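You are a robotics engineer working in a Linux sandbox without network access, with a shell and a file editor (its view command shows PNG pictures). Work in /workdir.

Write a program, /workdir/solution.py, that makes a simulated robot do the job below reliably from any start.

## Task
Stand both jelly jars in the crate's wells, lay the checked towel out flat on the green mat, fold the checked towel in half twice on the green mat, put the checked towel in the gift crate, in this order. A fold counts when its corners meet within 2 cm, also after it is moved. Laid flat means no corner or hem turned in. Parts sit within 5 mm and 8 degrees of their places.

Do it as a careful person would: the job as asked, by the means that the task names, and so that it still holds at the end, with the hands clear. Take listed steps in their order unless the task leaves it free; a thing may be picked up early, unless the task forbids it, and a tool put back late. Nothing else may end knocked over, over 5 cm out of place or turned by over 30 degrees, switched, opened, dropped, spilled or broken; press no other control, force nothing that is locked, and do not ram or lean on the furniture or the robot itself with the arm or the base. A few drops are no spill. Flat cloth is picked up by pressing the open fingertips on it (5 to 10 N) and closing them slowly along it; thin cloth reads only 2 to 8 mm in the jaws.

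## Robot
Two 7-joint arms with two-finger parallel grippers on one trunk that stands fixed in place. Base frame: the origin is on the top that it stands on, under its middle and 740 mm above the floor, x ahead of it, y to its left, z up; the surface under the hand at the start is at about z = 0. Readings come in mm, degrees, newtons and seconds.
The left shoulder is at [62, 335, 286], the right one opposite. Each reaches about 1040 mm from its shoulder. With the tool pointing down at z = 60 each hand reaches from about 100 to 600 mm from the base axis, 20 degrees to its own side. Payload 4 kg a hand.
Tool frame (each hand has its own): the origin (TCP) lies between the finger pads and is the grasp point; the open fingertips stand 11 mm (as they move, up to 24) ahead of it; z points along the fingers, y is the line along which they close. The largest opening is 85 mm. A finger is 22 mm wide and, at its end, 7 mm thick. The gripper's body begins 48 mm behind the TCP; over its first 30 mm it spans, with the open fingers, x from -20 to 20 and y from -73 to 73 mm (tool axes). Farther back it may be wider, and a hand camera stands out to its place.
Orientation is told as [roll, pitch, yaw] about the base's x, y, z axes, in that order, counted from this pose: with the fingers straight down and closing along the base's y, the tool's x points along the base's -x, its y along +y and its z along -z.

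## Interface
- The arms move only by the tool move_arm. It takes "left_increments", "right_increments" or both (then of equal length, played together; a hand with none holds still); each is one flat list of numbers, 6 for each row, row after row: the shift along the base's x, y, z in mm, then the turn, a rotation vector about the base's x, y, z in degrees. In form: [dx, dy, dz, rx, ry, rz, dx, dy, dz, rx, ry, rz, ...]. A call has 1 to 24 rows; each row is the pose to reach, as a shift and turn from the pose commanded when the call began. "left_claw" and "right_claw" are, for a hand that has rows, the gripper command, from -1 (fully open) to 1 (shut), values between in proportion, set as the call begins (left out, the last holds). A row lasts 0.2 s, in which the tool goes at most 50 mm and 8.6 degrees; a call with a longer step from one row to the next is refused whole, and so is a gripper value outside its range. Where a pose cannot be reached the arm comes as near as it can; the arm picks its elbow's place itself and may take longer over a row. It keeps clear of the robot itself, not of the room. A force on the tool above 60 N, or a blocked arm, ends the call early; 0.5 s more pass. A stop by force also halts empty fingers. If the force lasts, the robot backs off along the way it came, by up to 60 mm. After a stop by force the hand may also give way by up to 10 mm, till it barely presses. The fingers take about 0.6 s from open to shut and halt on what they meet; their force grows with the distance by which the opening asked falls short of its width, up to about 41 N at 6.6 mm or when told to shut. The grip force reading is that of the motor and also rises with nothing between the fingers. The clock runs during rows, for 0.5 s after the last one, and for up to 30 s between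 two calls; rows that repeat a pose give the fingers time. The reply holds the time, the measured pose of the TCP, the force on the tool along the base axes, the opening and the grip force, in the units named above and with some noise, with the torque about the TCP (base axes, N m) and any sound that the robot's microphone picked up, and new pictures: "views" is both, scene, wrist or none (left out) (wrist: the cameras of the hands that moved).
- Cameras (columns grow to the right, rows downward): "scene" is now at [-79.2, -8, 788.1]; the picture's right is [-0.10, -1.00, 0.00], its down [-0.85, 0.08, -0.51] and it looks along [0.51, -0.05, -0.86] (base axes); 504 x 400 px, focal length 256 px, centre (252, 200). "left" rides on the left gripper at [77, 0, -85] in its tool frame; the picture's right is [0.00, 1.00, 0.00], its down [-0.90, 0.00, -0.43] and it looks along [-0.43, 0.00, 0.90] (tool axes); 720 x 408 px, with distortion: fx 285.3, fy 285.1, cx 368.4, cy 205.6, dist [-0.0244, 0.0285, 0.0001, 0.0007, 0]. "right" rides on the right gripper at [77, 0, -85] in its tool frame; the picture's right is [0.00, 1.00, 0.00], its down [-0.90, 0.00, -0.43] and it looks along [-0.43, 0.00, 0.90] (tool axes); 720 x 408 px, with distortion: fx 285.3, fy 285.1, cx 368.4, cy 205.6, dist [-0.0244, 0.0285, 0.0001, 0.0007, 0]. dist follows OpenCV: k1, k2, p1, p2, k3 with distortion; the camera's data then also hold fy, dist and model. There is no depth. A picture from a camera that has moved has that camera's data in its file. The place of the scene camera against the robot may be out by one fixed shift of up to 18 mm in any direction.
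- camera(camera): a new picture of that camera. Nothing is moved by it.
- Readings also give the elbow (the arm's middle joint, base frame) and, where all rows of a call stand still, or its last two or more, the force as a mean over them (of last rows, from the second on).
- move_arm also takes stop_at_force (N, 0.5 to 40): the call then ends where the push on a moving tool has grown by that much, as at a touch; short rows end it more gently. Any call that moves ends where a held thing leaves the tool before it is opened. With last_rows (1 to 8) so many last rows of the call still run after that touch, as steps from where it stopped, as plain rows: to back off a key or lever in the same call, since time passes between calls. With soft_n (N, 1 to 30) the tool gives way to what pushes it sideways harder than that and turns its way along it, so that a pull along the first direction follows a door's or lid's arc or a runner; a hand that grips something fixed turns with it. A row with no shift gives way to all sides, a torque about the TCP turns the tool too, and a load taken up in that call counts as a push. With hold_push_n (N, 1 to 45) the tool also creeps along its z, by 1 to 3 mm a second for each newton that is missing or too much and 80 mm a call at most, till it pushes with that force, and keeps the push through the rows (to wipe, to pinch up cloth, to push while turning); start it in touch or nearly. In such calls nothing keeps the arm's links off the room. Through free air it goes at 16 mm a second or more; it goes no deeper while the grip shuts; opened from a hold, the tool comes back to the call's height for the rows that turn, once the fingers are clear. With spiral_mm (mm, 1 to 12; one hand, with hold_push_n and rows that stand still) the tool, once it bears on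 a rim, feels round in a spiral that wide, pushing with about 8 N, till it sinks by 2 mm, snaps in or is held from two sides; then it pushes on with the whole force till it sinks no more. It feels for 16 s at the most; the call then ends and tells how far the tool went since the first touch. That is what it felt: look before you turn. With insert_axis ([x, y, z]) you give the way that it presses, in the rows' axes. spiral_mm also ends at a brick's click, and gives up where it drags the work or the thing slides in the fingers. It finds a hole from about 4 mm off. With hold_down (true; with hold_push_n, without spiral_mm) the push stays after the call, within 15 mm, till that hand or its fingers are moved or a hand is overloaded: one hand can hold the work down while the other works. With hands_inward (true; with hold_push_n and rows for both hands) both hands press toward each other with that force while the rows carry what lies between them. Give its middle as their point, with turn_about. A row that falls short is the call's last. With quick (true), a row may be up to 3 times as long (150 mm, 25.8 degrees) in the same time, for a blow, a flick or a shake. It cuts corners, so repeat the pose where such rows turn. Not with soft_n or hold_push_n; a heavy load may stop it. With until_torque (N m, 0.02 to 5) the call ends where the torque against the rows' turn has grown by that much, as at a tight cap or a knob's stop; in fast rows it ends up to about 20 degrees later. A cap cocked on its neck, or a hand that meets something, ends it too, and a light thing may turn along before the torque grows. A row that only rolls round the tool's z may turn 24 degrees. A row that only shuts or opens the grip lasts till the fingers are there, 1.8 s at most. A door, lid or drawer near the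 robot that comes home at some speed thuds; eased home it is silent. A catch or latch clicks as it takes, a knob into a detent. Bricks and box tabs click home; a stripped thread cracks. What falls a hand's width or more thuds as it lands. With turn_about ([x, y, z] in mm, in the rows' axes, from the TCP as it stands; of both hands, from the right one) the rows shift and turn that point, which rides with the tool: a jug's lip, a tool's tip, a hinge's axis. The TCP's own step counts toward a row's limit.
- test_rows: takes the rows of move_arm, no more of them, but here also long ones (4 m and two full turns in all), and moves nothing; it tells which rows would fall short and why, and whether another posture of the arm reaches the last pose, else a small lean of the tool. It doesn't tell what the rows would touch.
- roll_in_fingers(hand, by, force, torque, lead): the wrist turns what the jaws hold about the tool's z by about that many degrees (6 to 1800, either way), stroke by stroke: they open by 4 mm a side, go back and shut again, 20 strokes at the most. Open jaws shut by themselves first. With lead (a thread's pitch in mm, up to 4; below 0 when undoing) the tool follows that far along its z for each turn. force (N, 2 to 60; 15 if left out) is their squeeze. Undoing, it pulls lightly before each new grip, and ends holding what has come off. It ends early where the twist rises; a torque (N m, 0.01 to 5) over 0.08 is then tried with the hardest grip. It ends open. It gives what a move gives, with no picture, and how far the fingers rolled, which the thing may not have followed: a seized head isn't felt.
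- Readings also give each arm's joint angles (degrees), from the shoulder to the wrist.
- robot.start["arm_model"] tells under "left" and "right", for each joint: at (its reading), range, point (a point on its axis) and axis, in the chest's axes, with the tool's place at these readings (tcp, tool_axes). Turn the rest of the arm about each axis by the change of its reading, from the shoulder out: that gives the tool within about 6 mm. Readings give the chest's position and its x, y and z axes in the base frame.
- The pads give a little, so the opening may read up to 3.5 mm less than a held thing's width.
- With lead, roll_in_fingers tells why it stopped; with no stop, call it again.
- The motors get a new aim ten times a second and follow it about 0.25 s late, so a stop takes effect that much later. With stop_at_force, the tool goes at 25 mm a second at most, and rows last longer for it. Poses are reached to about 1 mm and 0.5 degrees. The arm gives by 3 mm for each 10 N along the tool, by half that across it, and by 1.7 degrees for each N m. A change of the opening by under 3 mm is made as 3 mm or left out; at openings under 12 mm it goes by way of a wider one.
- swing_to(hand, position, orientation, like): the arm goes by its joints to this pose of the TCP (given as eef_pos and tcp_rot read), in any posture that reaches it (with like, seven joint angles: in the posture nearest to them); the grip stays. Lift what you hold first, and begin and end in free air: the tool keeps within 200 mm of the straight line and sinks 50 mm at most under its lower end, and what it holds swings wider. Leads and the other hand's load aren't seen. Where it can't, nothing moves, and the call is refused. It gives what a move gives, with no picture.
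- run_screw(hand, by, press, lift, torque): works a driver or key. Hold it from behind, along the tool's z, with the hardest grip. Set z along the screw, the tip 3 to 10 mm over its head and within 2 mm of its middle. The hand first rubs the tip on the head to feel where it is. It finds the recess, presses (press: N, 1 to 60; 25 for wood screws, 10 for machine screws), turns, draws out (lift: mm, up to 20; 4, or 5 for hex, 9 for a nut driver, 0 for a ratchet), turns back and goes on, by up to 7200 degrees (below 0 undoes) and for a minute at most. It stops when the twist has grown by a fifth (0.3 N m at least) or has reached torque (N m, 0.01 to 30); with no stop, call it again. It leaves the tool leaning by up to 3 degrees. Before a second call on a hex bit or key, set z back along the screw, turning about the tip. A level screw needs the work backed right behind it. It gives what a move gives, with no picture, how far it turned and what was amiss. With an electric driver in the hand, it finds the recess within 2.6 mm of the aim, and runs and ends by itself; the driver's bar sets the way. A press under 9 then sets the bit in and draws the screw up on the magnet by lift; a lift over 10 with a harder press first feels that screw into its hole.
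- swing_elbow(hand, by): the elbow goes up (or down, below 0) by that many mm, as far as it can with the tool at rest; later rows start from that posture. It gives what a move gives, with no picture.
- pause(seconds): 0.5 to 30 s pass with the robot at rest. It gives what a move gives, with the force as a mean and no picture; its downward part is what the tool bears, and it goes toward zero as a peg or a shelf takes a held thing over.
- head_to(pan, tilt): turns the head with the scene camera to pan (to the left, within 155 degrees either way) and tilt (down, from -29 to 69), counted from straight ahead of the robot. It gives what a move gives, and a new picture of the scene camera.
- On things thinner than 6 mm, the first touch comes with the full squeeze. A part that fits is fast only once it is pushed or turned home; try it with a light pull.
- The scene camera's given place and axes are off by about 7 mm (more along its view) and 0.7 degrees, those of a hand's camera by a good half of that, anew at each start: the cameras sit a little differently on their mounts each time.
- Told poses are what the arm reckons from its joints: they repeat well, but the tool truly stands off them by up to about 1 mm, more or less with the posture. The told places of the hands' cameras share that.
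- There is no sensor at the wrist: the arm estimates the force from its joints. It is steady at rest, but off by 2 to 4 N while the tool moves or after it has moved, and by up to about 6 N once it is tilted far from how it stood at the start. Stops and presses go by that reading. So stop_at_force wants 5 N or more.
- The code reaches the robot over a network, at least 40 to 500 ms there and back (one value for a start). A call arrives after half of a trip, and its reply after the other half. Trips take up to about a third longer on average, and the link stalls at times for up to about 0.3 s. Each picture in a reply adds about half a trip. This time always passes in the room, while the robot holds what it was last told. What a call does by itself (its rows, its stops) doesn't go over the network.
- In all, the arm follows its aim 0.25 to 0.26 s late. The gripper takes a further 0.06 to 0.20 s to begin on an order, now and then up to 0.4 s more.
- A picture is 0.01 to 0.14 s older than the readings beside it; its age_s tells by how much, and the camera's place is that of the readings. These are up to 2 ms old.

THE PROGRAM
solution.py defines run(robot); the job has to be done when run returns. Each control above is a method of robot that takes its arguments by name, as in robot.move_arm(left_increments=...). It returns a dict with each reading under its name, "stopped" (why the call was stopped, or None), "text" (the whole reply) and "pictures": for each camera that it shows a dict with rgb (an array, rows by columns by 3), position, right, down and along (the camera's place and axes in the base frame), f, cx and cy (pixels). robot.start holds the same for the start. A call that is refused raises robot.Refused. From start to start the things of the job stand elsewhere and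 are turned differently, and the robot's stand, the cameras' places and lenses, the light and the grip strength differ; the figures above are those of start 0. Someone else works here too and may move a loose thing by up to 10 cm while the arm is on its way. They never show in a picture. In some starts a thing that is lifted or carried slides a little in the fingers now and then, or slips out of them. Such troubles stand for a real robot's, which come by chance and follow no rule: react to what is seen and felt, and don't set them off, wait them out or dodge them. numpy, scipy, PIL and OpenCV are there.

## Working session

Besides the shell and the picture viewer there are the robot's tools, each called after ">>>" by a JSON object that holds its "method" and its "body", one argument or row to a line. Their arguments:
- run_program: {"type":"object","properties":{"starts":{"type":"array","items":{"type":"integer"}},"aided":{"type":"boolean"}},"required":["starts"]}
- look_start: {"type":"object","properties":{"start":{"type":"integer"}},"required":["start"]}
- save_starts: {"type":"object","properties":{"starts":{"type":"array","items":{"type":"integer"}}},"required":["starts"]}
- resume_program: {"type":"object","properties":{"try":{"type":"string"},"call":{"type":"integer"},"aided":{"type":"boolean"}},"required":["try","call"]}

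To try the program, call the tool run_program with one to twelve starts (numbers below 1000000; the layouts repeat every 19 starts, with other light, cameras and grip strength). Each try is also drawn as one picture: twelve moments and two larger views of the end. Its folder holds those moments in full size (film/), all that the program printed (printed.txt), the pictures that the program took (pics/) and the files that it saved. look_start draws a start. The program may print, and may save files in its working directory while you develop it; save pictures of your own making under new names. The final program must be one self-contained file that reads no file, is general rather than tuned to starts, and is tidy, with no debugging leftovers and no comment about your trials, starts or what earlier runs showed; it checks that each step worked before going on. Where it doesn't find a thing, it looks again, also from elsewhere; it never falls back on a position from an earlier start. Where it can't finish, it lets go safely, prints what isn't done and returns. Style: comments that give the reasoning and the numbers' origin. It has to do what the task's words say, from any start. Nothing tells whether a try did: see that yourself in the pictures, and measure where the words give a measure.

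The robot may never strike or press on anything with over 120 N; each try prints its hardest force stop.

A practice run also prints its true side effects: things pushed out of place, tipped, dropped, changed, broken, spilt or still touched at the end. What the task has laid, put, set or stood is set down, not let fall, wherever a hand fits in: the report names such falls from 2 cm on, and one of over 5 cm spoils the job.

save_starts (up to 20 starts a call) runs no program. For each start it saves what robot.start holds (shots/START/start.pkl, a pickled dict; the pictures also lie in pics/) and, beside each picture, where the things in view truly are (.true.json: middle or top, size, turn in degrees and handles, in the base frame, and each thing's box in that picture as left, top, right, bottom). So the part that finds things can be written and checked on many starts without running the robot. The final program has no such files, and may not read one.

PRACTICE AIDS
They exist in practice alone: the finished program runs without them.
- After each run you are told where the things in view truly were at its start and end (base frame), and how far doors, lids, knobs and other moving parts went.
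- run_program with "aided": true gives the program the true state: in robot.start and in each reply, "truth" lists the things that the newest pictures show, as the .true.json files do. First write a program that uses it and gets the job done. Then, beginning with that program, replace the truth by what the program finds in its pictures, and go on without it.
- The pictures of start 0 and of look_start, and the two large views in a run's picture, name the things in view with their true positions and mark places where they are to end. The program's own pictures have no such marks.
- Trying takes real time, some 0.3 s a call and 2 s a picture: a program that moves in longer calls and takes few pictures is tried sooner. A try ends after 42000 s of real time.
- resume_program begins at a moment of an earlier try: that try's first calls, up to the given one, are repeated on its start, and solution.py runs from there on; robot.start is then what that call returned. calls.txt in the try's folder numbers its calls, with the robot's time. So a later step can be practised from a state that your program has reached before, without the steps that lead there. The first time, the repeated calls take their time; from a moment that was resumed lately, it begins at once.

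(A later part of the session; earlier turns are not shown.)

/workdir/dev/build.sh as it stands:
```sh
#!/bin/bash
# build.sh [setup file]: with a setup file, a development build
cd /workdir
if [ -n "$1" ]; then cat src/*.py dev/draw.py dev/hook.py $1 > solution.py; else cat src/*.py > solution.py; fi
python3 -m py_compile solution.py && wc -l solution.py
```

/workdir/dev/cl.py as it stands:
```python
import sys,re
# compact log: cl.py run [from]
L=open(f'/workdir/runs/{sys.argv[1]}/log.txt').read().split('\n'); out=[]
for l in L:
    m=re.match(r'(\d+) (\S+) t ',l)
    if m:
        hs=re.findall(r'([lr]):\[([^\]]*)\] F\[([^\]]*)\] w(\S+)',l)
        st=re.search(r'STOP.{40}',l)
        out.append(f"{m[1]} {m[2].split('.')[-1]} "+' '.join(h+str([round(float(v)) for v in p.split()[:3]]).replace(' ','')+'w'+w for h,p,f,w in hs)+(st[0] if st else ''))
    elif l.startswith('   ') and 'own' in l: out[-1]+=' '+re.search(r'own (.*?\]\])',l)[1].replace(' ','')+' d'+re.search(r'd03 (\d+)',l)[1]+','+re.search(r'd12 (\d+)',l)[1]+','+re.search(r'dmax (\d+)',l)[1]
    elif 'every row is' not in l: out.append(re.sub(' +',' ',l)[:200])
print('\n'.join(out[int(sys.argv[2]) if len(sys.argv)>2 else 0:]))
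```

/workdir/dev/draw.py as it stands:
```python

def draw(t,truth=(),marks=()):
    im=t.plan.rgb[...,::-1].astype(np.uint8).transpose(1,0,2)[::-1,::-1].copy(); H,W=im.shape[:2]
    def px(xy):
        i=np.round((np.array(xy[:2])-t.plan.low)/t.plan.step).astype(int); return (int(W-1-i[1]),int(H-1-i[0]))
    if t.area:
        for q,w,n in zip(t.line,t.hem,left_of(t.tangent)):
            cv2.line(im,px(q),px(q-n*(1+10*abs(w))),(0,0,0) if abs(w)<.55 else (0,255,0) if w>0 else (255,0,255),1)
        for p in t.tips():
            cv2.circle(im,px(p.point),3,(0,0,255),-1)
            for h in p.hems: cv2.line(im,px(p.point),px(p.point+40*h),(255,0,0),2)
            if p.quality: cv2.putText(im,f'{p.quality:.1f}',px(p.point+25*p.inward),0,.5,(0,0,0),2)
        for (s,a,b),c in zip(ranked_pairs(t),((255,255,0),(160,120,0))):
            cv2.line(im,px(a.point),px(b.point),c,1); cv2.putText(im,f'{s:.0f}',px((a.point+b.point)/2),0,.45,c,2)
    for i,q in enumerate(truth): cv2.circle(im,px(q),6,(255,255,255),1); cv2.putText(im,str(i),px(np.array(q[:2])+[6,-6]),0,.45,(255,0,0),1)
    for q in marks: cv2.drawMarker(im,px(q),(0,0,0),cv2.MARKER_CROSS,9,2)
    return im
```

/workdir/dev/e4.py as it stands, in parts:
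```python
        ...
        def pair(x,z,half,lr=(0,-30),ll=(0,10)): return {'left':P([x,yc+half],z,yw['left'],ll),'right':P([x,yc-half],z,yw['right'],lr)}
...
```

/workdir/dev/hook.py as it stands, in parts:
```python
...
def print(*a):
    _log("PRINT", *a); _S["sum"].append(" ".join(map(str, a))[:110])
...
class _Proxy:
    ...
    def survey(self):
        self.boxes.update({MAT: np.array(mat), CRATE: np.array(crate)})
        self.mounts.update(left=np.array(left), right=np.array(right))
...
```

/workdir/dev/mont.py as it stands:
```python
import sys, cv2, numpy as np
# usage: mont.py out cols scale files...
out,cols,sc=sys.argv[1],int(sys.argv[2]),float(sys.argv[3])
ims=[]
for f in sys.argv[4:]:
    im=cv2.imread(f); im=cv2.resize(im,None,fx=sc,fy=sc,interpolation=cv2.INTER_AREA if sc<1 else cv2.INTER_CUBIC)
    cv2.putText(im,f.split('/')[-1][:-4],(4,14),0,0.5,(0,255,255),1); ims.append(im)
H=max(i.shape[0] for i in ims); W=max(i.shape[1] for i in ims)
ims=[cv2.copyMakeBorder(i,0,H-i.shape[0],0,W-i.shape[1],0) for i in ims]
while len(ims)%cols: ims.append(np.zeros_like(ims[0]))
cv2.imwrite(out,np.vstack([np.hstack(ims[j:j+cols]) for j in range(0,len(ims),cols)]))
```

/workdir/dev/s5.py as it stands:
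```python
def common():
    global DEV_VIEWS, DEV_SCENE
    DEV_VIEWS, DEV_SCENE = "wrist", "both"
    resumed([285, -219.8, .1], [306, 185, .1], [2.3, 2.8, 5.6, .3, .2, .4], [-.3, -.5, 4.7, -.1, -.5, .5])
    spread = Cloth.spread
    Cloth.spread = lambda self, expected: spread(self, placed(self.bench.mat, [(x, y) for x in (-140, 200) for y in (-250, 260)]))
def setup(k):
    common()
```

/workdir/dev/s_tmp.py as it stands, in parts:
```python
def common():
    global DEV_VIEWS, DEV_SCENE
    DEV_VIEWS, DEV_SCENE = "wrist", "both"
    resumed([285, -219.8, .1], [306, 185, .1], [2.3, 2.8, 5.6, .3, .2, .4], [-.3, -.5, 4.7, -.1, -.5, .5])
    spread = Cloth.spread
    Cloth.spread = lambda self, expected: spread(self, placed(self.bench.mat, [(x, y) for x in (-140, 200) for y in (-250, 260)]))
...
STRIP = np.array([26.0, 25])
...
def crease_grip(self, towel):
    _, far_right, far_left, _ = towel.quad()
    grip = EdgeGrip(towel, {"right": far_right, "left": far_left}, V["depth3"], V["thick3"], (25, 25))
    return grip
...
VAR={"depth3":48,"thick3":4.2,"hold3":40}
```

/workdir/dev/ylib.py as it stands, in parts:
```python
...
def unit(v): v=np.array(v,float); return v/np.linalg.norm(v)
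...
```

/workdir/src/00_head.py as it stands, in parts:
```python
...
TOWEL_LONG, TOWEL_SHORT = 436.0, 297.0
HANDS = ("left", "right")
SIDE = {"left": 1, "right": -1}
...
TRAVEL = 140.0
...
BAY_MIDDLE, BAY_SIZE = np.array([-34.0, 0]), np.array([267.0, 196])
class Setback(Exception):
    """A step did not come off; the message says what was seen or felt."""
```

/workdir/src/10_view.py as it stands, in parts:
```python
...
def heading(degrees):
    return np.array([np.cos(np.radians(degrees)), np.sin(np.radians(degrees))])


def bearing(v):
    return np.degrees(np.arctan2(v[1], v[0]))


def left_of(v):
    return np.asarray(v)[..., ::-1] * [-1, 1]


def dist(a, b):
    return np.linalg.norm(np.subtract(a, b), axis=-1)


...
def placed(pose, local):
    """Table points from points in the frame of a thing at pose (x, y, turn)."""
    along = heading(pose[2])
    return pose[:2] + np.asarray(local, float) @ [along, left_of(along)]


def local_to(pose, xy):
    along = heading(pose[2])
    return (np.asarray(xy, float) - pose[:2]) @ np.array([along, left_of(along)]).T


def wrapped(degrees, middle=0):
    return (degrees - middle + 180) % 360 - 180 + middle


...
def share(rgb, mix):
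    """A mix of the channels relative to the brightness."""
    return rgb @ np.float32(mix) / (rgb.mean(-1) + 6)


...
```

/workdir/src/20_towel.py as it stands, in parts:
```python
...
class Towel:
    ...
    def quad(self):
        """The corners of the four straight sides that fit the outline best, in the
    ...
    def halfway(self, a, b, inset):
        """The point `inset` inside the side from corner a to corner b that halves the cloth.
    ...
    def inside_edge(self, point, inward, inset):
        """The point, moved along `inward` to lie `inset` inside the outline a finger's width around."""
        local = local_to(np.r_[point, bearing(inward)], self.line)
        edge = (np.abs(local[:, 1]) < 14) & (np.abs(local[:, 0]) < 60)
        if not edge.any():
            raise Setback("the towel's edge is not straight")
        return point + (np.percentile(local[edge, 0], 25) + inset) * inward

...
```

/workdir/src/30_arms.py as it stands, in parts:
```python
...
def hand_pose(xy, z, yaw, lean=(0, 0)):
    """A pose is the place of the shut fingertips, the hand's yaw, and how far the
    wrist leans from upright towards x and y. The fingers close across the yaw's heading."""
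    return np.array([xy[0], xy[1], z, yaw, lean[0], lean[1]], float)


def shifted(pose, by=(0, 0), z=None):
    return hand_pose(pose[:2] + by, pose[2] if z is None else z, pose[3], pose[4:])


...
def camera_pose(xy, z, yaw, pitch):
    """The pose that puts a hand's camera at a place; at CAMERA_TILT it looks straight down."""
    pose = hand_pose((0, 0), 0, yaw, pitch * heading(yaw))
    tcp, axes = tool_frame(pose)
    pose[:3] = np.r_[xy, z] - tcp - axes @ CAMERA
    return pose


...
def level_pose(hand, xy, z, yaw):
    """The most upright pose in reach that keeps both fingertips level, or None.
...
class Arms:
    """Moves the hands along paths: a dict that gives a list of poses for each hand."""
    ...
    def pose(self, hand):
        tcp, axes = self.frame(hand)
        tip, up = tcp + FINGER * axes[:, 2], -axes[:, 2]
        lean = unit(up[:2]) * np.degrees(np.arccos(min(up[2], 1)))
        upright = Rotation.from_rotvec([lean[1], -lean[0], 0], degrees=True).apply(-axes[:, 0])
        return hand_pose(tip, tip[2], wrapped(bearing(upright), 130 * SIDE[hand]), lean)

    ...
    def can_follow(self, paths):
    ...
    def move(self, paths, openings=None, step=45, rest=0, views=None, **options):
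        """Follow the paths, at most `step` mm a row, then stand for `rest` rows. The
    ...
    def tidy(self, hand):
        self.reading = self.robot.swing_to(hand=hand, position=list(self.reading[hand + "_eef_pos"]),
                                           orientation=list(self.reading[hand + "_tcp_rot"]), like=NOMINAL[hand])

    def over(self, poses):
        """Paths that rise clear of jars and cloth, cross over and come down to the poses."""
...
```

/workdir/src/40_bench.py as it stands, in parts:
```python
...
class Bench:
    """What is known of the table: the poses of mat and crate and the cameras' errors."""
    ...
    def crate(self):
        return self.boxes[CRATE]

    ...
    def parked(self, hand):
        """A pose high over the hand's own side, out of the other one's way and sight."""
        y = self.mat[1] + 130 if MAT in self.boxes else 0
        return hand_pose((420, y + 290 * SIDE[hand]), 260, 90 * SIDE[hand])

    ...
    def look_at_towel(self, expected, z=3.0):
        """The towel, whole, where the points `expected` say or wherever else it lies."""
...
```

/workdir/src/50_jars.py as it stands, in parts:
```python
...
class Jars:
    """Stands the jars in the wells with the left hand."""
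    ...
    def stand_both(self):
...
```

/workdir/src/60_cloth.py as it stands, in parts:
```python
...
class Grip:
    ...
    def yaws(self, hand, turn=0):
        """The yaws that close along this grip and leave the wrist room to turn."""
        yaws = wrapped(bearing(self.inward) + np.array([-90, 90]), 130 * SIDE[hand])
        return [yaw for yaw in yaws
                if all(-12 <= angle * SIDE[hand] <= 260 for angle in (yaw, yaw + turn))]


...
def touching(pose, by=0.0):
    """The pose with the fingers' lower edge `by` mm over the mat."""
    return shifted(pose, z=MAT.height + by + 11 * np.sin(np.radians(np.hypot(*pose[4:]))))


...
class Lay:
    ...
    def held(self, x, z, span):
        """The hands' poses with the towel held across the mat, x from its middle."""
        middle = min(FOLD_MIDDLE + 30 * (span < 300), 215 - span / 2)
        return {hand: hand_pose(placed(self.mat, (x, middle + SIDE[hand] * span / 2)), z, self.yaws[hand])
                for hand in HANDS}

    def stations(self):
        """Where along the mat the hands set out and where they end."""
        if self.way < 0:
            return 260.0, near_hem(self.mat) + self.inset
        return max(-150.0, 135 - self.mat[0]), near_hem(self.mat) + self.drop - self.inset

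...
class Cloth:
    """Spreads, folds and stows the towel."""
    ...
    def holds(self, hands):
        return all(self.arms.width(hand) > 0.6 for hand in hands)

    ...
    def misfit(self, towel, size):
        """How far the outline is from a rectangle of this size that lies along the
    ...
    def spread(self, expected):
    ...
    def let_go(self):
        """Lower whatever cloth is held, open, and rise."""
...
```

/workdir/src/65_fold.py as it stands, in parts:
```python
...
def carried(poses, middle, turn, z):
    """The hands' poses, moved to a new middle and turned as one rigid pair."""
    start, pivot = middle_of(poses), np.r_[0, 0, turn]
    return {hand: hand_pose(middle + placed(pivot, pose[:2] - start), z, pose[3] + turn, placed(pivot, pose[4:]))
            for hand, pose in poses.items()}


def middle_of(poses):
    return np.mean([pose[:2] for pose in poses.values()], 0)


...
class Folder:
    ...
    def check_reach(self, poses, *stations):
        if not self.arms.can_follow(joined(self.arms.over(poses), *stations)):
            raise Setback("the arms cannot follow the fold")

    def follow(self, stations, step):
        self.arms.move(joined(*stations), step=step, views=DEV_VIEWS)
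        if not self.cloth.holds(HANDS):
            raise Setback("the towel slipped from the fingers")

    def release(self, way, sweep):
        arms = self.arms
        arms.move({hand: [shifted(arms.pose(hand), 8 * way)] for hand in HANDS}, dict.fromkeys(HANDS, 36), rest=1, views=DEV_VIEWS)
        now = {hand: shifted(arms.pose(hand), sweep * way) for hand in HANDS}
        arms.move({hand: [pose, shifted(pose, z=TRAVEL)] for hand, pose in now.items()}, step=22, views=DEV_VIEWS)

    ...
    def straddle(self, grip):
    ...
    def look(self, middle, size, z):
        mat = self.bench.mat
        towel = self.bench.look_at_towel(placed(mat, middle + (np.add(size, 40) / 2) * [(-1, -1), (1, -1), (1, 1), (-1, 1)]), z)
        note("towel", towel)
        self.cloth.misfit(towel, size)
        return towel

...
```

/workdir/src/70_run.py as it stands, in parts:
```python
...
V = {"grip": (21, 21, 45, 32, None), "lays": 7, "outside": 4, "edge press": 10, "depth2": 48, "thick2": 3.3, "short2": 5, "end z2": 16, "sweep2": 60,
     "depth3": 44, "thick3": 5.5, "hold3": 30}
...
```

View /workdir/view/a.png

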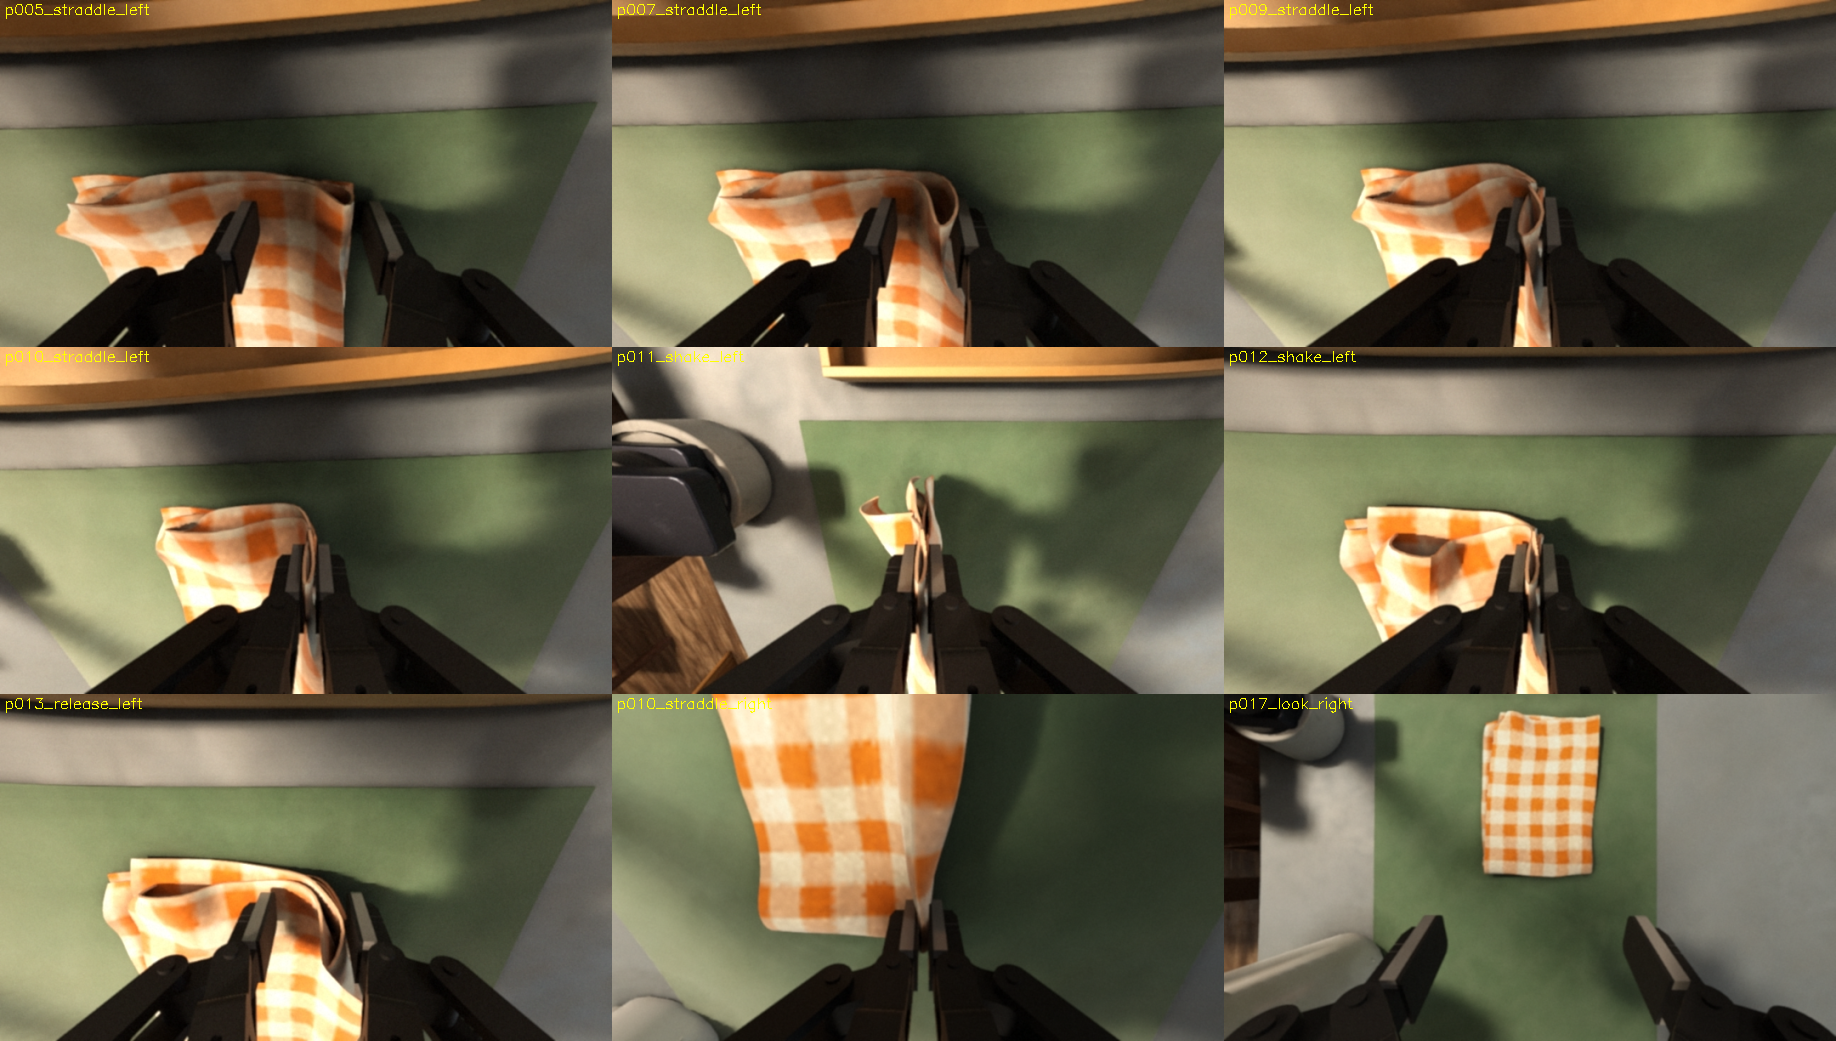

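```bash
cd /workdir && cat > dev/y3.py <<'E'
def page_turn(self, towel):
    arms, mat = self.arms, self.bench.mat
    way = heading(mat[2])
    centre = np.r_[middle_of({hand: arms.pose(hand) for hand in HANDS}), mat[2]]
    start = arms.pose("right")
    reach = dist(start[:2], centre[:2])
    arms.move({"left": [shifted(arms.pose("left"), 8 * way)]}, {"left": 36}, rest=1)
    arms.move(arms.over({"left": self.bench.parked("left")}))
    path = []
    for x, y, z in V["page"]:
        out = np.array([x - 19, y * reach / 192])
        azimuth = wrapped(bearing(out), -180) if z > 20 else -270
        elevation = np.degrees(np.arctan2(z - 18, np.linalg.norm(out)))
        path.append(hand_pose(placed(centre, out + (19, 0)), z, mat[2] + azimuth, -V["lean share"] * elevation * heading(mat[2] + azimuth)))
    for part in (path[:3], path[3:5], path[5:]):
        arms.move({"right": part}, step=25, views="wrist")
    arms.move({"right": [shifted(arms.pose("right"), 8 * way)]}, {"right": 36}, rest=1, views="wrist")
    arms.move({"right": [shifted(arms.pose("right"), z=TRAVEL)]}, step=25)
    return self.look(STRIP + (0, TOWEL_LONG / 4), (TOWEL_SHORT / 2, TOWEL_LONG / 2), 12.0)

def stow(self, towel):
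    arms, bench = self.arms, self.bench
    grip = crease_grip(self, towel)
    poses, drop = grip.held(), TOWEL_SHORT / 2 - V["hold3"]
    turn, side = wrapped(bench.crate[2] + 90 - bearing(grip.inward)), V["side"]
    def at(y, z, part=1): return carried(poses, placed(bench.crate, BAY_MIDDLE + (0, y)), part * turn, z)
    end = TOWEL_SHORT / 4 - V["hold3"] + 4
    start = middle_of(poses)
    up = [carried(poses, start + 25 * grip.inward, 0, 75), carried(poses, start + 60 * grip.inward, 0, drop + 35), at(-200, drop + 62, 0.5), at(-130, drop + 62), at(-side * 84, drop + 62)]
    down = [at(-side * 84, drop + 18), at(side * (end - 0.78 * drop), 0.78 * drop + 5), at(side * (end - 20), 42), at(side * end, 22)]
    self.check_reach(grip.poses(0), *up, *down)
    self.straddle(grip)
    self.follow(up, 25)
    self.follow(down, 20)
    self.release(side * left_of(heading(bench.crate[2])), 0)
    bench.look({"left": camera_pose(bench.crate[:2] + (60, 20), 340, 180, 15), "right": bench.parked("right")})
V.update({"page": [(-20,-172,80), (-70,-105,138), (-100,0,160), (-115,80,138), (-105,130,105), (-58,172,58), (-28,186,33), (-8,192,18)],
          "side": -1, "depth3": 48, "thick3": 4.2, "hold3": 45})
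def setup(k):
    common(); Cloth.spread = lambda self, expected: None; Folder.fold_first = lambda self, towel: None
    Folder.fold_second, Folder.shake_down, Folder.stow = page_turn, lambda self, towel: towel, stow
    V.update(VAR)
E
(cat dev/s5.py dev/y1.py dev/y2.py dev/y3.py; echo 'VAR={}') > dev/s_tmp.py && dev/build.sh dev/s_tmp.py
```

```text
1631 solution.py
```

>>> {"method": "resume_program", "body": {
  "try": "027_start5",
  "call": 114,
  "aided": true
}}

```text
start 5: the program ran to its end; ended at 341 s after 25 calls; force stops 0; side effects: none; picture: runs/030_start5/film.png
truly, at the start (base frame, mm): cactus jelly jar middle [276.0, 435.0, 41.0], turned -103.0 degrees; cactus jelly jar middle [405.0, 373.0, 41.0], turned 177.0 degrees; checked towel middle [578.0, -328.0, 23.0], its own corners [[662.0, -442.0, 20.0], [566.0, -426.0, 1.0], [465.0, -234.0, 9.0], [634.0, -407.0, 37.0]], 21% lying open; green mat top [285.0, -220.0, 2.0], turned 90.0 degrees; gift crate top [269.0, 185.0, 5.0], turned 90.0 degrees; gift crate middle [303.0, 185.0, 20.0], turned 90.0 degrees
truly, at the end (base frame, mm): cactus jelly jar middle [445.0, 251.0, 46.0], turned -126.0 degrees; cactus jelly jar middle [446.0, 116.0, 46.0], turned 170.0 degrees; checked towel middle [277.0, 180.0, 9.0], its own corners [[391.0, 236.0, 10.0], [331.0, 229.0, 11.0], [376.0, 237.0, 6.0], [388.0, 235.0, 6.0]], 27% lying open; green mat top [285.0, -220.0, 2.0], turned 90.0 degrees; gift crate top [272.0, 185.0, 5.0], turned 90.0 degrees; gift crate middle [306.0, 185.0, 20.0], turned 90.0 degrees; press lever middle [190.0, 530.0, 25.0], turned 180.0 degrees; press lid middle [348.0, 565.0, 21.0], turned 90.0 degrees
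0.25 | sim 341s wall 498s
```

```bash
cd /workdir && python3 dev/cl.py 030_start5
```

```text
1 page_turn l[373,-3,13]w36.5
2 page_turn l[419,200,261]w36.5
3 page_turn r[265,-194,160]w2.5 [[208,-127,70],[208,-158,50],[246,24,3],[245,12,5]] d158,192,192
4 page_turn r[261,-65,105]w2.5 [[207,-47,5],[204,-72,3],[246,24,3],[245,12,5]] d70,105,105
5 page_turn r[357,-5,19]w2.5 [[251,28,19],[236,14,13],[247,26,3],[252,16,4]] d19,19,21
6 page_turn r[366,-4,18]w36.5 [[250,27,15],[237,14,10],[248,27,3],[253,17,4]] d15,18,19
7 page_turn r[365,-4,140]w36.5
9 look l[420,200,260]w85.2 r[226,-86,218]w85.2
TOWEL 9 area 0.25 open 0.27 top 24.0 own [[250, 27, 15], [237, 14, 10], [248, 27, 3], [253, 17, 4]] d03 15 d12 18 d01 19 d23 11 dmax 19
NOTE quad [[231.0, -187.0], [372.0, -193.0], [391.0, 21.0], [231.0, 32.0]] sides [141.8 215.4 160.4 219.4] lacking [ 1.9 2.2 4.9 18.6] area 0.991
11 straddle l[367,-2,104]w52.5 r[355,-167,105]w52.5
12 straddle l[368,-1,70]w52.5 r[355,-167,70]w52.5
13 straddle l[367,-2,10]w52.5 r[354,-166,10]w52.5
14 straddle l[367,-2,2]w52.8 r[354,-167,2]w52.5 [[250,27,14],[237,14,11],[248,27,3],[253,17,4]] d14,19,19
15 straddle l[362,-2,4]w38.8 r[350,-166,3]w41.2 [[252,29,14],[238,15,10],[248,27,3],[254,21,5]] d12,17,20
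16 straddle l[356,-1,5]w26.8 r[344,-165,5]w27.2 [[253,29,14],[238,15,10],[248,27,3],[254,22,5]] d11,17,21
17 straddle l[351,0,7]w16.8 r[336,-165,5]w17.2 [[252,30,13],[237,15,6],[248,27,3],[252,25,5]] d9,17,22
18 straddle l[343,2,10]w9.2 r[331,-163,6]w8.5 [[250,31,12],[234,12,3],[248,27,3],[251,27,5]] d8,21,26
19 straddle l[338,2,22]w6.8 r[327,-165,25]w7.5 [[251,31,12],[234,12,3],[248,27,3],[251,28,4]] d9,21,27
20 stow l[354,199,166]w6.8 r[190,197,165]w6.8
21 stow l[355,270,166]w6.8 r[190,268,165]w6.8 [[386,282,72],[356,279,58],[369,261,57],[376,280,71]] d10,22,33
22 stow l[355,152,22]w6.8 r[189,150,23]w6.8 [[389,239,10],[328,232,11],[373,241,6],[385,238,6]] d6,46,61
23 release l[356,144,22]w36.0 r[189,142,23]w36.0 [[391,236,10],[330,229,11],[376,237,6],[388,235,6]] d5,47,61
24 release l[355,144,141]w36.0 r[189,143,140]w36.0 [[391,236,10],[331,229,11],[376,237,6],[388,235,6]] d5,46,60
25 look l[320,205,215]w85.2 r[420,-380,259]w85.2 [[391,236,10],[331,229,11],[376,237,6],[388,235,6]] d5,46,60
```

```bash
cd /workdir/runs/030_start5 && python3 ../../dev/mont.py /workdir/view/a.png 3 0.85 p004*right.png p005*right.png p009*right.png p014*left.png p018*left.png p021*left.png p022*left.png p023*left.png p025*left.png
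```

```text
(no output)
```

View /workdir/view/a.png

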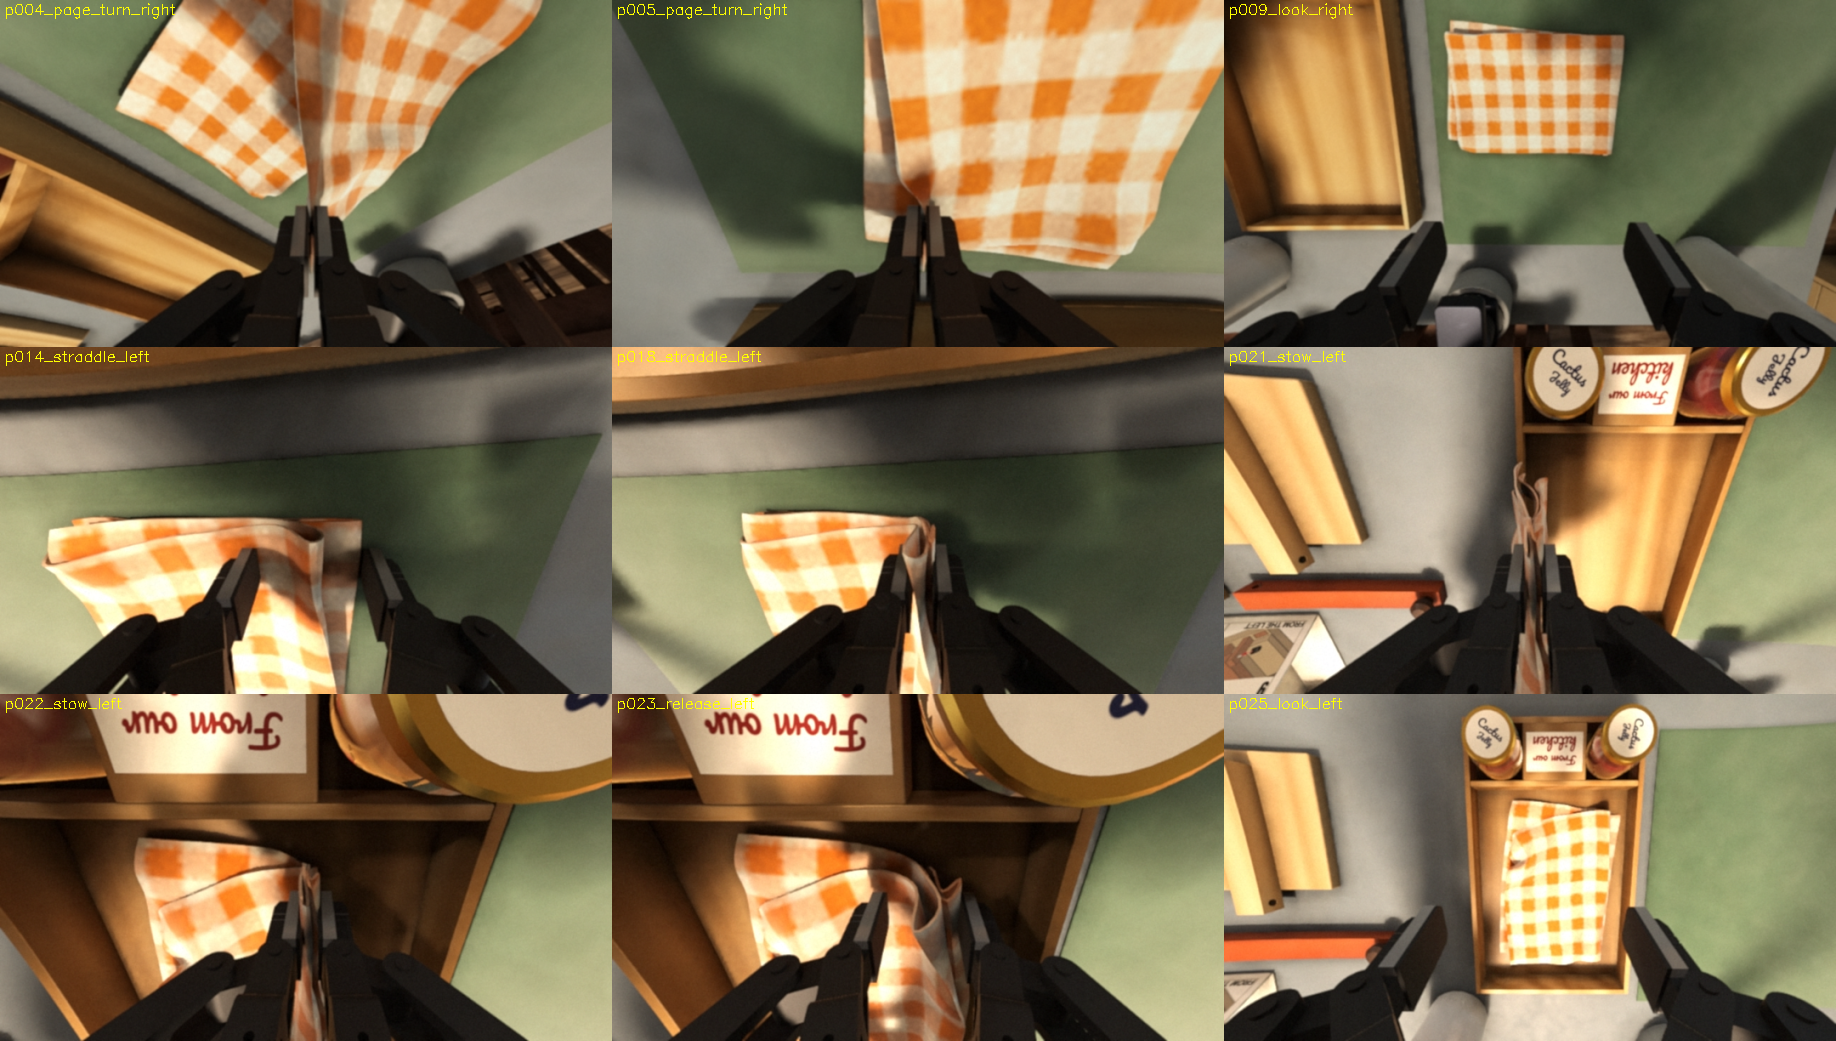

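```bash
cd /workdir && cp src/65_fold.py dev/src_old/65_fold_P.py && cat > src/65_fold.py <<'E'
# ---------------------------------------------------------------- folding and stowing

def carried(poses, middle, turn, z):
    """The hands' poses, moved to a new middle and turned as one rigid pair."""
    start, pivot = middle_of(poses), np.r_[0, 0, turn]
    return {hand: hand_pose(middle + placed(pivot, pose[:2] - start), z, pose[3] + turn, placed(pivot, pose[4:]))
            for hand, pose in poses.items()}


def middle_of(poses):
    return np.mean([pose[:2] for pose in poses.values()], 0)


def joined(*stations):
    """Paths through stations, each of which gives a pose or a path for each hand."""
    return {hand: [pose for station in stations for pose in np.reshape(station[hand], (-1, 6))]
            for hand in stations[0]}


def level_pair(points, z, yaws):
    poses = {hand: level_pose(hand, points[hand], z, yaws[hand]) for hand in HANDS}
    if any(pose is None for pose in poses.values()):
        raise Setback("the towel is out of reach")
    return poses


class CreaseGrip:
    """Both hands astride the long crease of the folded towel. A pinch from above takes the
    top layer alone; a finger that comes along the mat from outside pushes up all layers."""

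    def __init__(self, towel):
        right, _, _, left = towel.quad()
        along = unit(right - left)
        self.inward = left_of(along)
        self.opening = V["depth"] + V["outside"]
        points = {"left": towel.inside_edge(left + 25 * along, self.inward, V["depth"]),
                  "right": towel.inside_edge(right - 25 * along, self.inward, V["depth"])}
        self.held = level_pair(points, 0, {"left": bearing(along) + 360, "right": bearing(along)})

    def poses(self, closed, z=0):
        """The poses with the fingers closed by this share. The inner finger stays where it is,
        on the cloth, and the hand tilts to keep the outer one lower by the cloth's thickness."""
        width = self.opening * (1 - closed)
        tilt = min(np.degrees(V["thick"] / (width + 7)), 1.8 * V["thick"])
        return {hand: hand_pose(pose[:2] - width / 2 * self.inward, z, pose[3], pose[4:] - tilt * self.inward)
                for hand, pose in self.held.items()}


class Folder:
    def __init__(self, cloth):
        self.cloth, self.bench, self.arms = cloth, cloth.bench, cloth.arms

    def check_reach(self, poses, *stations):
        if not self.arms.can_follow(joined(self.arms.over(poses), *stations)):
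            raise Setback("the arms cannot follow the fold")

    def follow(self, stations, step):
        self.arms.move(joined(*stations), step=step, views=DEV_VIEWS)
        if not self.cloth.holds(stations[0]):
            raise Setback("the towel slipped from the fingers")

    def release(self, hands, way):
        """Open, with room on the side to which the standing crease falls, and rise."""
        arms = self.arms
        arms.move({hand: [shifted(arms.pose(hand), 8 * way)] for hand in hands}, dict.fromkeys(hands, 36), rest=1)
        arms.move({hand: [shifted(arms.pose(hand), z=TRAVEL)] for hand in hands}, step=25, views=DEV_VIEWS)

    def fold_lengthwise(self, towel):
        arms, mat = self.arms, self.bench.mat
        if abs(arms.reading["right_joint angles"][0]) > 110: arms.tidy("right")
        near_right, far_right, far_left, near_left = towel.quad()
        points = {"left": towel.halfway(far_left, near_left, V["inset"]), "right": towel.halfway(near_right, far_right, V["inset"])}
        across = bearing(points["left"] - points["right"])
        poses = level_pair(points, 0, {"left": across, "right": across - 360})
        half = dist(*points.values()) / 2
        ends = level_pair({hand: placed(mat, CREASE + (19, SIDE[hand] * half)) for hand in HANDS}, 14,
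                          {"left": mat[2] + 90, "right": mat[2] - 270})
        out, drop = heading(mat[2]), TOWEL_SHORT / 2 - 25
        def before_end(back, z):
            return {hand: shifted(pose, back * out, z) for hand, pose in ends.items()}
        up = [{hand: shifted(pose, z=drop + 22) for hand, pose in poses.items()}, before_end(V["run"] * drop, drop + 22)]
        down = [before_end(0.86 * drop, 0.76 * drop), before_end(22, 34), ends]
        self.check_reach(poses, *up, *down)
        arms.move(arms.over({hand: shifted(pose, z=60) for hand, pose in poses.items()}), dict.fromkeys(HANDS, 51))
        arms.move({hand: [touching(pose, 6)] for hand, pose in poses.items()}, step=35)
        arms.move(dict.fromkeys(HANDS, []), rest=3, hold_push_n=PRESS)
        arms.move(dict.fromkeys(HANDS, []), dict.fromkeys(HANDS, 0), rest=4, hold_push_n=PRESS)
        self.follow([{hand: shifted(arms.pose(hand), z=28) for hand in HANDS}], 15)
        self.follow(up, 30)
        self.follow(down, 24)
        self.release(["left"], -out)
        return half

    def fold_across(self, half):
        arms, mat = self.arms, self.bench.mat
        arms.move(arms.over({"left": self.bench.parked("left")}))
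        path = []
        for x, y, z in V["page"]:
            out = np.array([x + 19, y * half / 192])
            azimuth = mat[2] + (bearing(out) if z > 20 else 90)
            rise = np.degrees(np.arctan2(z - 18, np.linalg.norm(out)))
            path.append({"right": hand_pose(placed(mat, CREASE + out), z, azimuth - 180, -V["lean share"] * rise * heading(azimuth))})
        self.follow(path[:4], 25)
        self.follow(path[4:], 25)
        self.release(["right"], -heading(mat[2]))
        return self.look()

    def look(self):
        corners = CREASE + [(x, y) for x in (-25, TOWEL_SHORT / 2 + 25) for y in (-30, TOWEL_LONG / 2 + 30)]
        towel = self.bench.look_at_towel(placed(self.bench.mat, corners), 10.0)
        note("towel", towel)
        self.cloth.misfit(towel, (TOWEL_SHORT / 2, TOWEL_LONG / 2))
        return towel

    def straddle(self, grip):
        arms = self.arms
        arms.move(arms.over(grip.poses(0, 70)), dict.fromkeys(HANDS, grip.opening))
        arms.move({hand: [touching(pose, 6)] for hand, pose in grip.poses(0).items()}, step=35)
        arms.move(dict.fromkeys(HANDS, []), rest=3, hold_push_n=V["edge press"], views=DEV_VIEWS)
        for closed in (0.22, 0.45, 0.7, 1):
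            arms.move({hand: [shifted(pose, z=arms.pose(hand)[2])] for hand, pose in grip.poses(closed).items()},
                      dict.fromkeys(HANDS, grip.opening * (1 - closed)), rest=1 + 2 * (closed == 1),
                      hold_push_n=V["edge press"], views=DEV_VIEWS if closed == 1 else None)
        self.follow([{hand: shifted(arms.pose(hand), -8 * grip.inward, 26) for hand in HANDS}], 15)

    def stow(self, towel):
        arms, bench = self.arms, self.bench
        grip = CreaseGrip(towel)
        poses, tail = grip.held, TOWEL_SHORT / 2 - V["depth"]
        turn = wrapped(bench.crate[2] - 90 - bearing(grip.inward))
        # The hem is drawn straight on, like a trailer's axle, round a pivot in line with it.
        hem = middle_of(poses) + tail * grip.inward
        radius = local_to(bench.crate, hem)[0] - BAY_MIDDLE[0]
        pivot = hem + radius * left_of(grip.inward)
        curve = []
        for part in np.linspace(0.125, 1, 8):
            z = 30 + (V["over z"] - 30) * part
            lead = tail - 0.45 * (z - 15)
            hands = hem - lead * grip.inward
            curve.append(carried(poses, placed(np.r_[pivot, part * turn], hands - pivot), part * turn, z))
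        def at(y, z): return carried(poses, placed(bench.crate, BAY_MIDDLE + (0, y)), turn, z)
        wall, end = -BAY_SIZE[1] / 2, TOWEL_SHORT / 4 - V["depth"] + 8
        curve = [pair for pair in curve if local_to(bench.crate, middle_of(pair))[1] < wall + 10]
        inside = [at(wall + 30, V["over z"]), at(wall + 70, V["in z"]), at(end - 15, 28), at(end, 22)]
        self.check_reach(grip.poses(0), *curve, *inside)
        self.straddle(grip)
        self.follow(curve, 20)
        self.follow(inside[:2], 18)
        self.follow(inside[2:], 18)
        self.release(HANDS, left_of(heading(bench.crate[2])))
        bench.look({"left": camera_pose(bench.crate[:2] + (60, 20), 340, 180, 15), "right": bench.parked("right")})


CREASE = np.array([25.0, -40])

E
cat > src/70_run.py <<'E'
PRESS, TAUT = 7, 7
FOLD_MIDDLE = 8.0
V = {"grip": (21, 21, 45, 32, None), "lays": 7, "outside": 4, "edge press": 10, "depth": 48, "thick": 4.2, "inset": 25, "run": 1.3,
     "page": [(20, -172, 80), (70, -105, 138), (100, 0, 160), (112, 82, 140), (100, 132, 108), (55, 173, 60), (25, 187, 34), (3, 192, 18)],
     "lean share": 0.4, "over z": 72, "in z": 45}
DEV_VIEWS = DEV_SCENE = None


def note(*words):
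    pass


def run(robot):
    arms = Arms(robot)
    bench = Bench(arms)
    cloth = Cloth(bench)
    try:
        bench.survey()
        Jars(bench).stand_both()
        expected = placed(bench.mat, [(x, y) for x in (110, 460) for y in (-250, 130)])
        towel = cloth.spread(expected)
        folder = Folder(cloth)
        towel = folder.fold_across(folder.fold_lengthwise(towel))
        folder.stow(towel)
    except Setback as setback:
        print("Not done:", setback)
        cloth.let_go()
E
dev/build.sh dev/s5.py
```

```text
1498 solution.py
```

>>> {"method": "resume_program", "body": {
  "try": "006_start5",
  "call": 103,
  "aided": true
}}

```text
start 5: the program ran to its end; ended at 348 s after 37 calls; force stops 0; side effects: none; picture: runs/031_start5/film.png
truly, at the start (base frame, mm): cactus jelly jar middle [276.0, 435.0, 41.0], turned -103.0 degrees; cactus jelly jar middle [405.0, 373.0, 41.0], turned 177.0 degrees; checked towel middle [578.0, -328.0, 23.0], its own corners [[662.0, -442.0, 20.0], [566.0, -426.0, 1.0], [465.0, -234.0, 9.0], [634.0, -407.0, 37.0]], 21% lying open; green mat top [285.0, -220.0, 2.0], turned 90.0 degrees; gift crate top [269.0, 185.0, 5.0], turned 90.0 degrees; gift crate middle [303.0, 185.0, 20.0], turned 90.0 degrees
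truly, at the end (base frame, mm): cactus jelly jar middle [445.0, 251.0, 46.0], turned -126.0 degrees; cactus jelly jar middle [446.0, 116.0, 46.0], turned 170.0 degrees; checked towel middle [265.0, 188.0, 10.0], its own corners [[364.0, 120.0, 18.0], [367.0, 127.0, 15.0], [357.0, 108.0, 17.0], [350.0, 107.0, 15.0]], 25% lying open; green mat top [285.0, -220.0, 2.0], turned 90.0 degrees; gift crate top [272.0, 185.0, 5.0], turned 90.0 degrees; gift crate middle [306.0, 185.0, 20.0], turned 90.0 degrees; press lever middle [190.0, 530.0, 25.0], turned 180.0 degrees; press lid middle [348.0, 565.0, 21.0], turned 90.0 degrees
0.97 | 0.25[8,8,15,5] | sim 348s wall 607s
```

```bash
cd /workdir && python3 dev/cl.py 031_start5
```

```text
2 look l[420,200,260]w85.2 r[462,-214,299]w85.2
TOWEL 2 area 0.97 open 0.98 top 15.0 own [[174, -423, 5], [456, -417, 3], [461, 10, 13], [183, 3, 3]] d03 426 d12 427 d01 282 d23 278 dmax 520
NOTE quad [[165.0, -423.0], [460.0, -418.0], [467.0, 14.0], [175.0, 14.0]] sides [294.5 432.4 291.7 436.5] lacking [6.4 4.2 5.3 8.3] area 0.975
3 tidy 
5 fold_lengthwise l[356,68,185]w51.2 r[366,-326,200]w51.2
6 fold_lengthwise l[318,-12,59]w51.2 r[308,-395,59]w51.2
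7 fold_lengthwise l[317,-13,8]w51.2 r[309,-394,11]w51.2
8 fold_lengthwise l[318,-13,1]w51.5 r[309,-393,3]w51.2
9 fold_lengthwise l[319,-14,5]w2.5 r[308,-392,6]w4.8
10 fold_lengthwise l[318,-12,25]w2.5 r[309,-393,26]w2.5 [[186,-420,8],[433,-419,3],[440,13,13],[201,5,3]] d425,432,502
11 fold_lengthwise l[489,-68,144]w2.5 r[490,-451,145]w2.5 [[485,-479,24],[490,-473,20],[515,-44,23],[489,-54,21]] d425,430,436
12 fold_lengthwise l[329,-68,14]w2.5 r[329,-451,15]w2.5 [[449,-479,3],[456,-474,3],[452,-45,21],[449,-50,14]] d429,429,434
13 release l[320,-68,15]w36.5
14 release l[320,-68,140]w36.5 [[449,-479,3],[456,-474,3],[451,-45,21],[448,-50,14]] d429,429,434
15 fold_across l[421,201,260]w36.5
16 fold_across r[440,-178,140]w2.5 [[511,-138,36],[497,-131,33],[451,-45,21],[448,-50,14]] d110,98,112
17 fold_across r[333,-68,20]w2.5 [[457,-43,15],[442,-42,11],[450,-40,12],[452,-45,9]] d8,8,16
18 release r[324,-68,18]w36.5
19 release r[324,-68,140]w36.5 [[456,-44,15],[442,-42,11],[450,-41,12],[451,-45,9]] d8,8,15
21 look l[420,200,261]w85.2 r[384,-275,220]w85.2
TOWEL 21 area 0.25 open 0.26 top 22.0 own [[456, -44, 15], [442, -42, 11], [450, -41, 12], [451, -45, 9]] d03 8 d12 8 d01 15 d23 5 dmax 15
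NOTE quad [[316.0, -258.0], [462.0, -260.0], [460.0, -40.0], [306.0, -41.0]] sides [146.2 219.9 153.9 216.6] lacking [2.3 3.9 3.8 2.2] area 0.998
23 straddle l[329,-65,139]w52.5 r[336,-232,140]w52.5
24 straddle l[329,-65,69]w52.5 r[335,-232,70]w52.5
25 straddle l[328,-66,9]w52.5 r[337,-232,8]w52.5
26 straddle l[329,-66,2]w52.8 r[337,-231,2]w52.8 [[457,-44,15],[442,-42,11],[450,-41,12],[452,-45,9]] d8,8,16
27 straddle l[334,-66,3]w39.2 r[341,-231,3]w41.2
28 straddle l[339,-66,5]w28.5 r[347,-231,5]w27.2
29 straddle l[348,-65,6]w15.2 r[355,-230,6]w15.2
30 straddle l[352,-65,7]w6.0 r[360,-229,7]w10.0 [[452,-42,15],[440,-40,12],[450,-40,12],[452,-45,10]] d6,10,13
31 straddle l[345,-62,20]w3.5 r[354,-231,22]w6.5 [[448,-50,15],[437,-47,12],[449,-48,15],[451,-52,12]] d5,12,15
32 stow l[334,99,67]w3.5 r[170,62,66]w6.0 [[363,16,12],[363,30,11],[359,12,9],[354,7,8]] d13,19,25
33 stow l[355,157,44]w3.5 r[189,157,46]w6.0 [[367,98,43],[372,93,26],[363,94,42],[357,92,42]] d12,18,22
34 stow l[355,220,23]w3.5 r[189,220,23]w6.0 [[365,119,18],[369,128,15],[358,109,16],[351,107,15]] d19,22,28
35 release l[356,226,23]w35.5 r[189,227,22]w36.0
36 release l[356,228,140]w35.5 r[189,227,140]w36.0 [[364,120,18],[367,127,15],[357,108,17],[350,107,15]] d19,22,26
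37 look l[319,204,215]w85.2 r[420,-380,260]w85.2 [[364,120,18],[367,127,15],[357,108,17],[350,107,15]] d19,22,26
```

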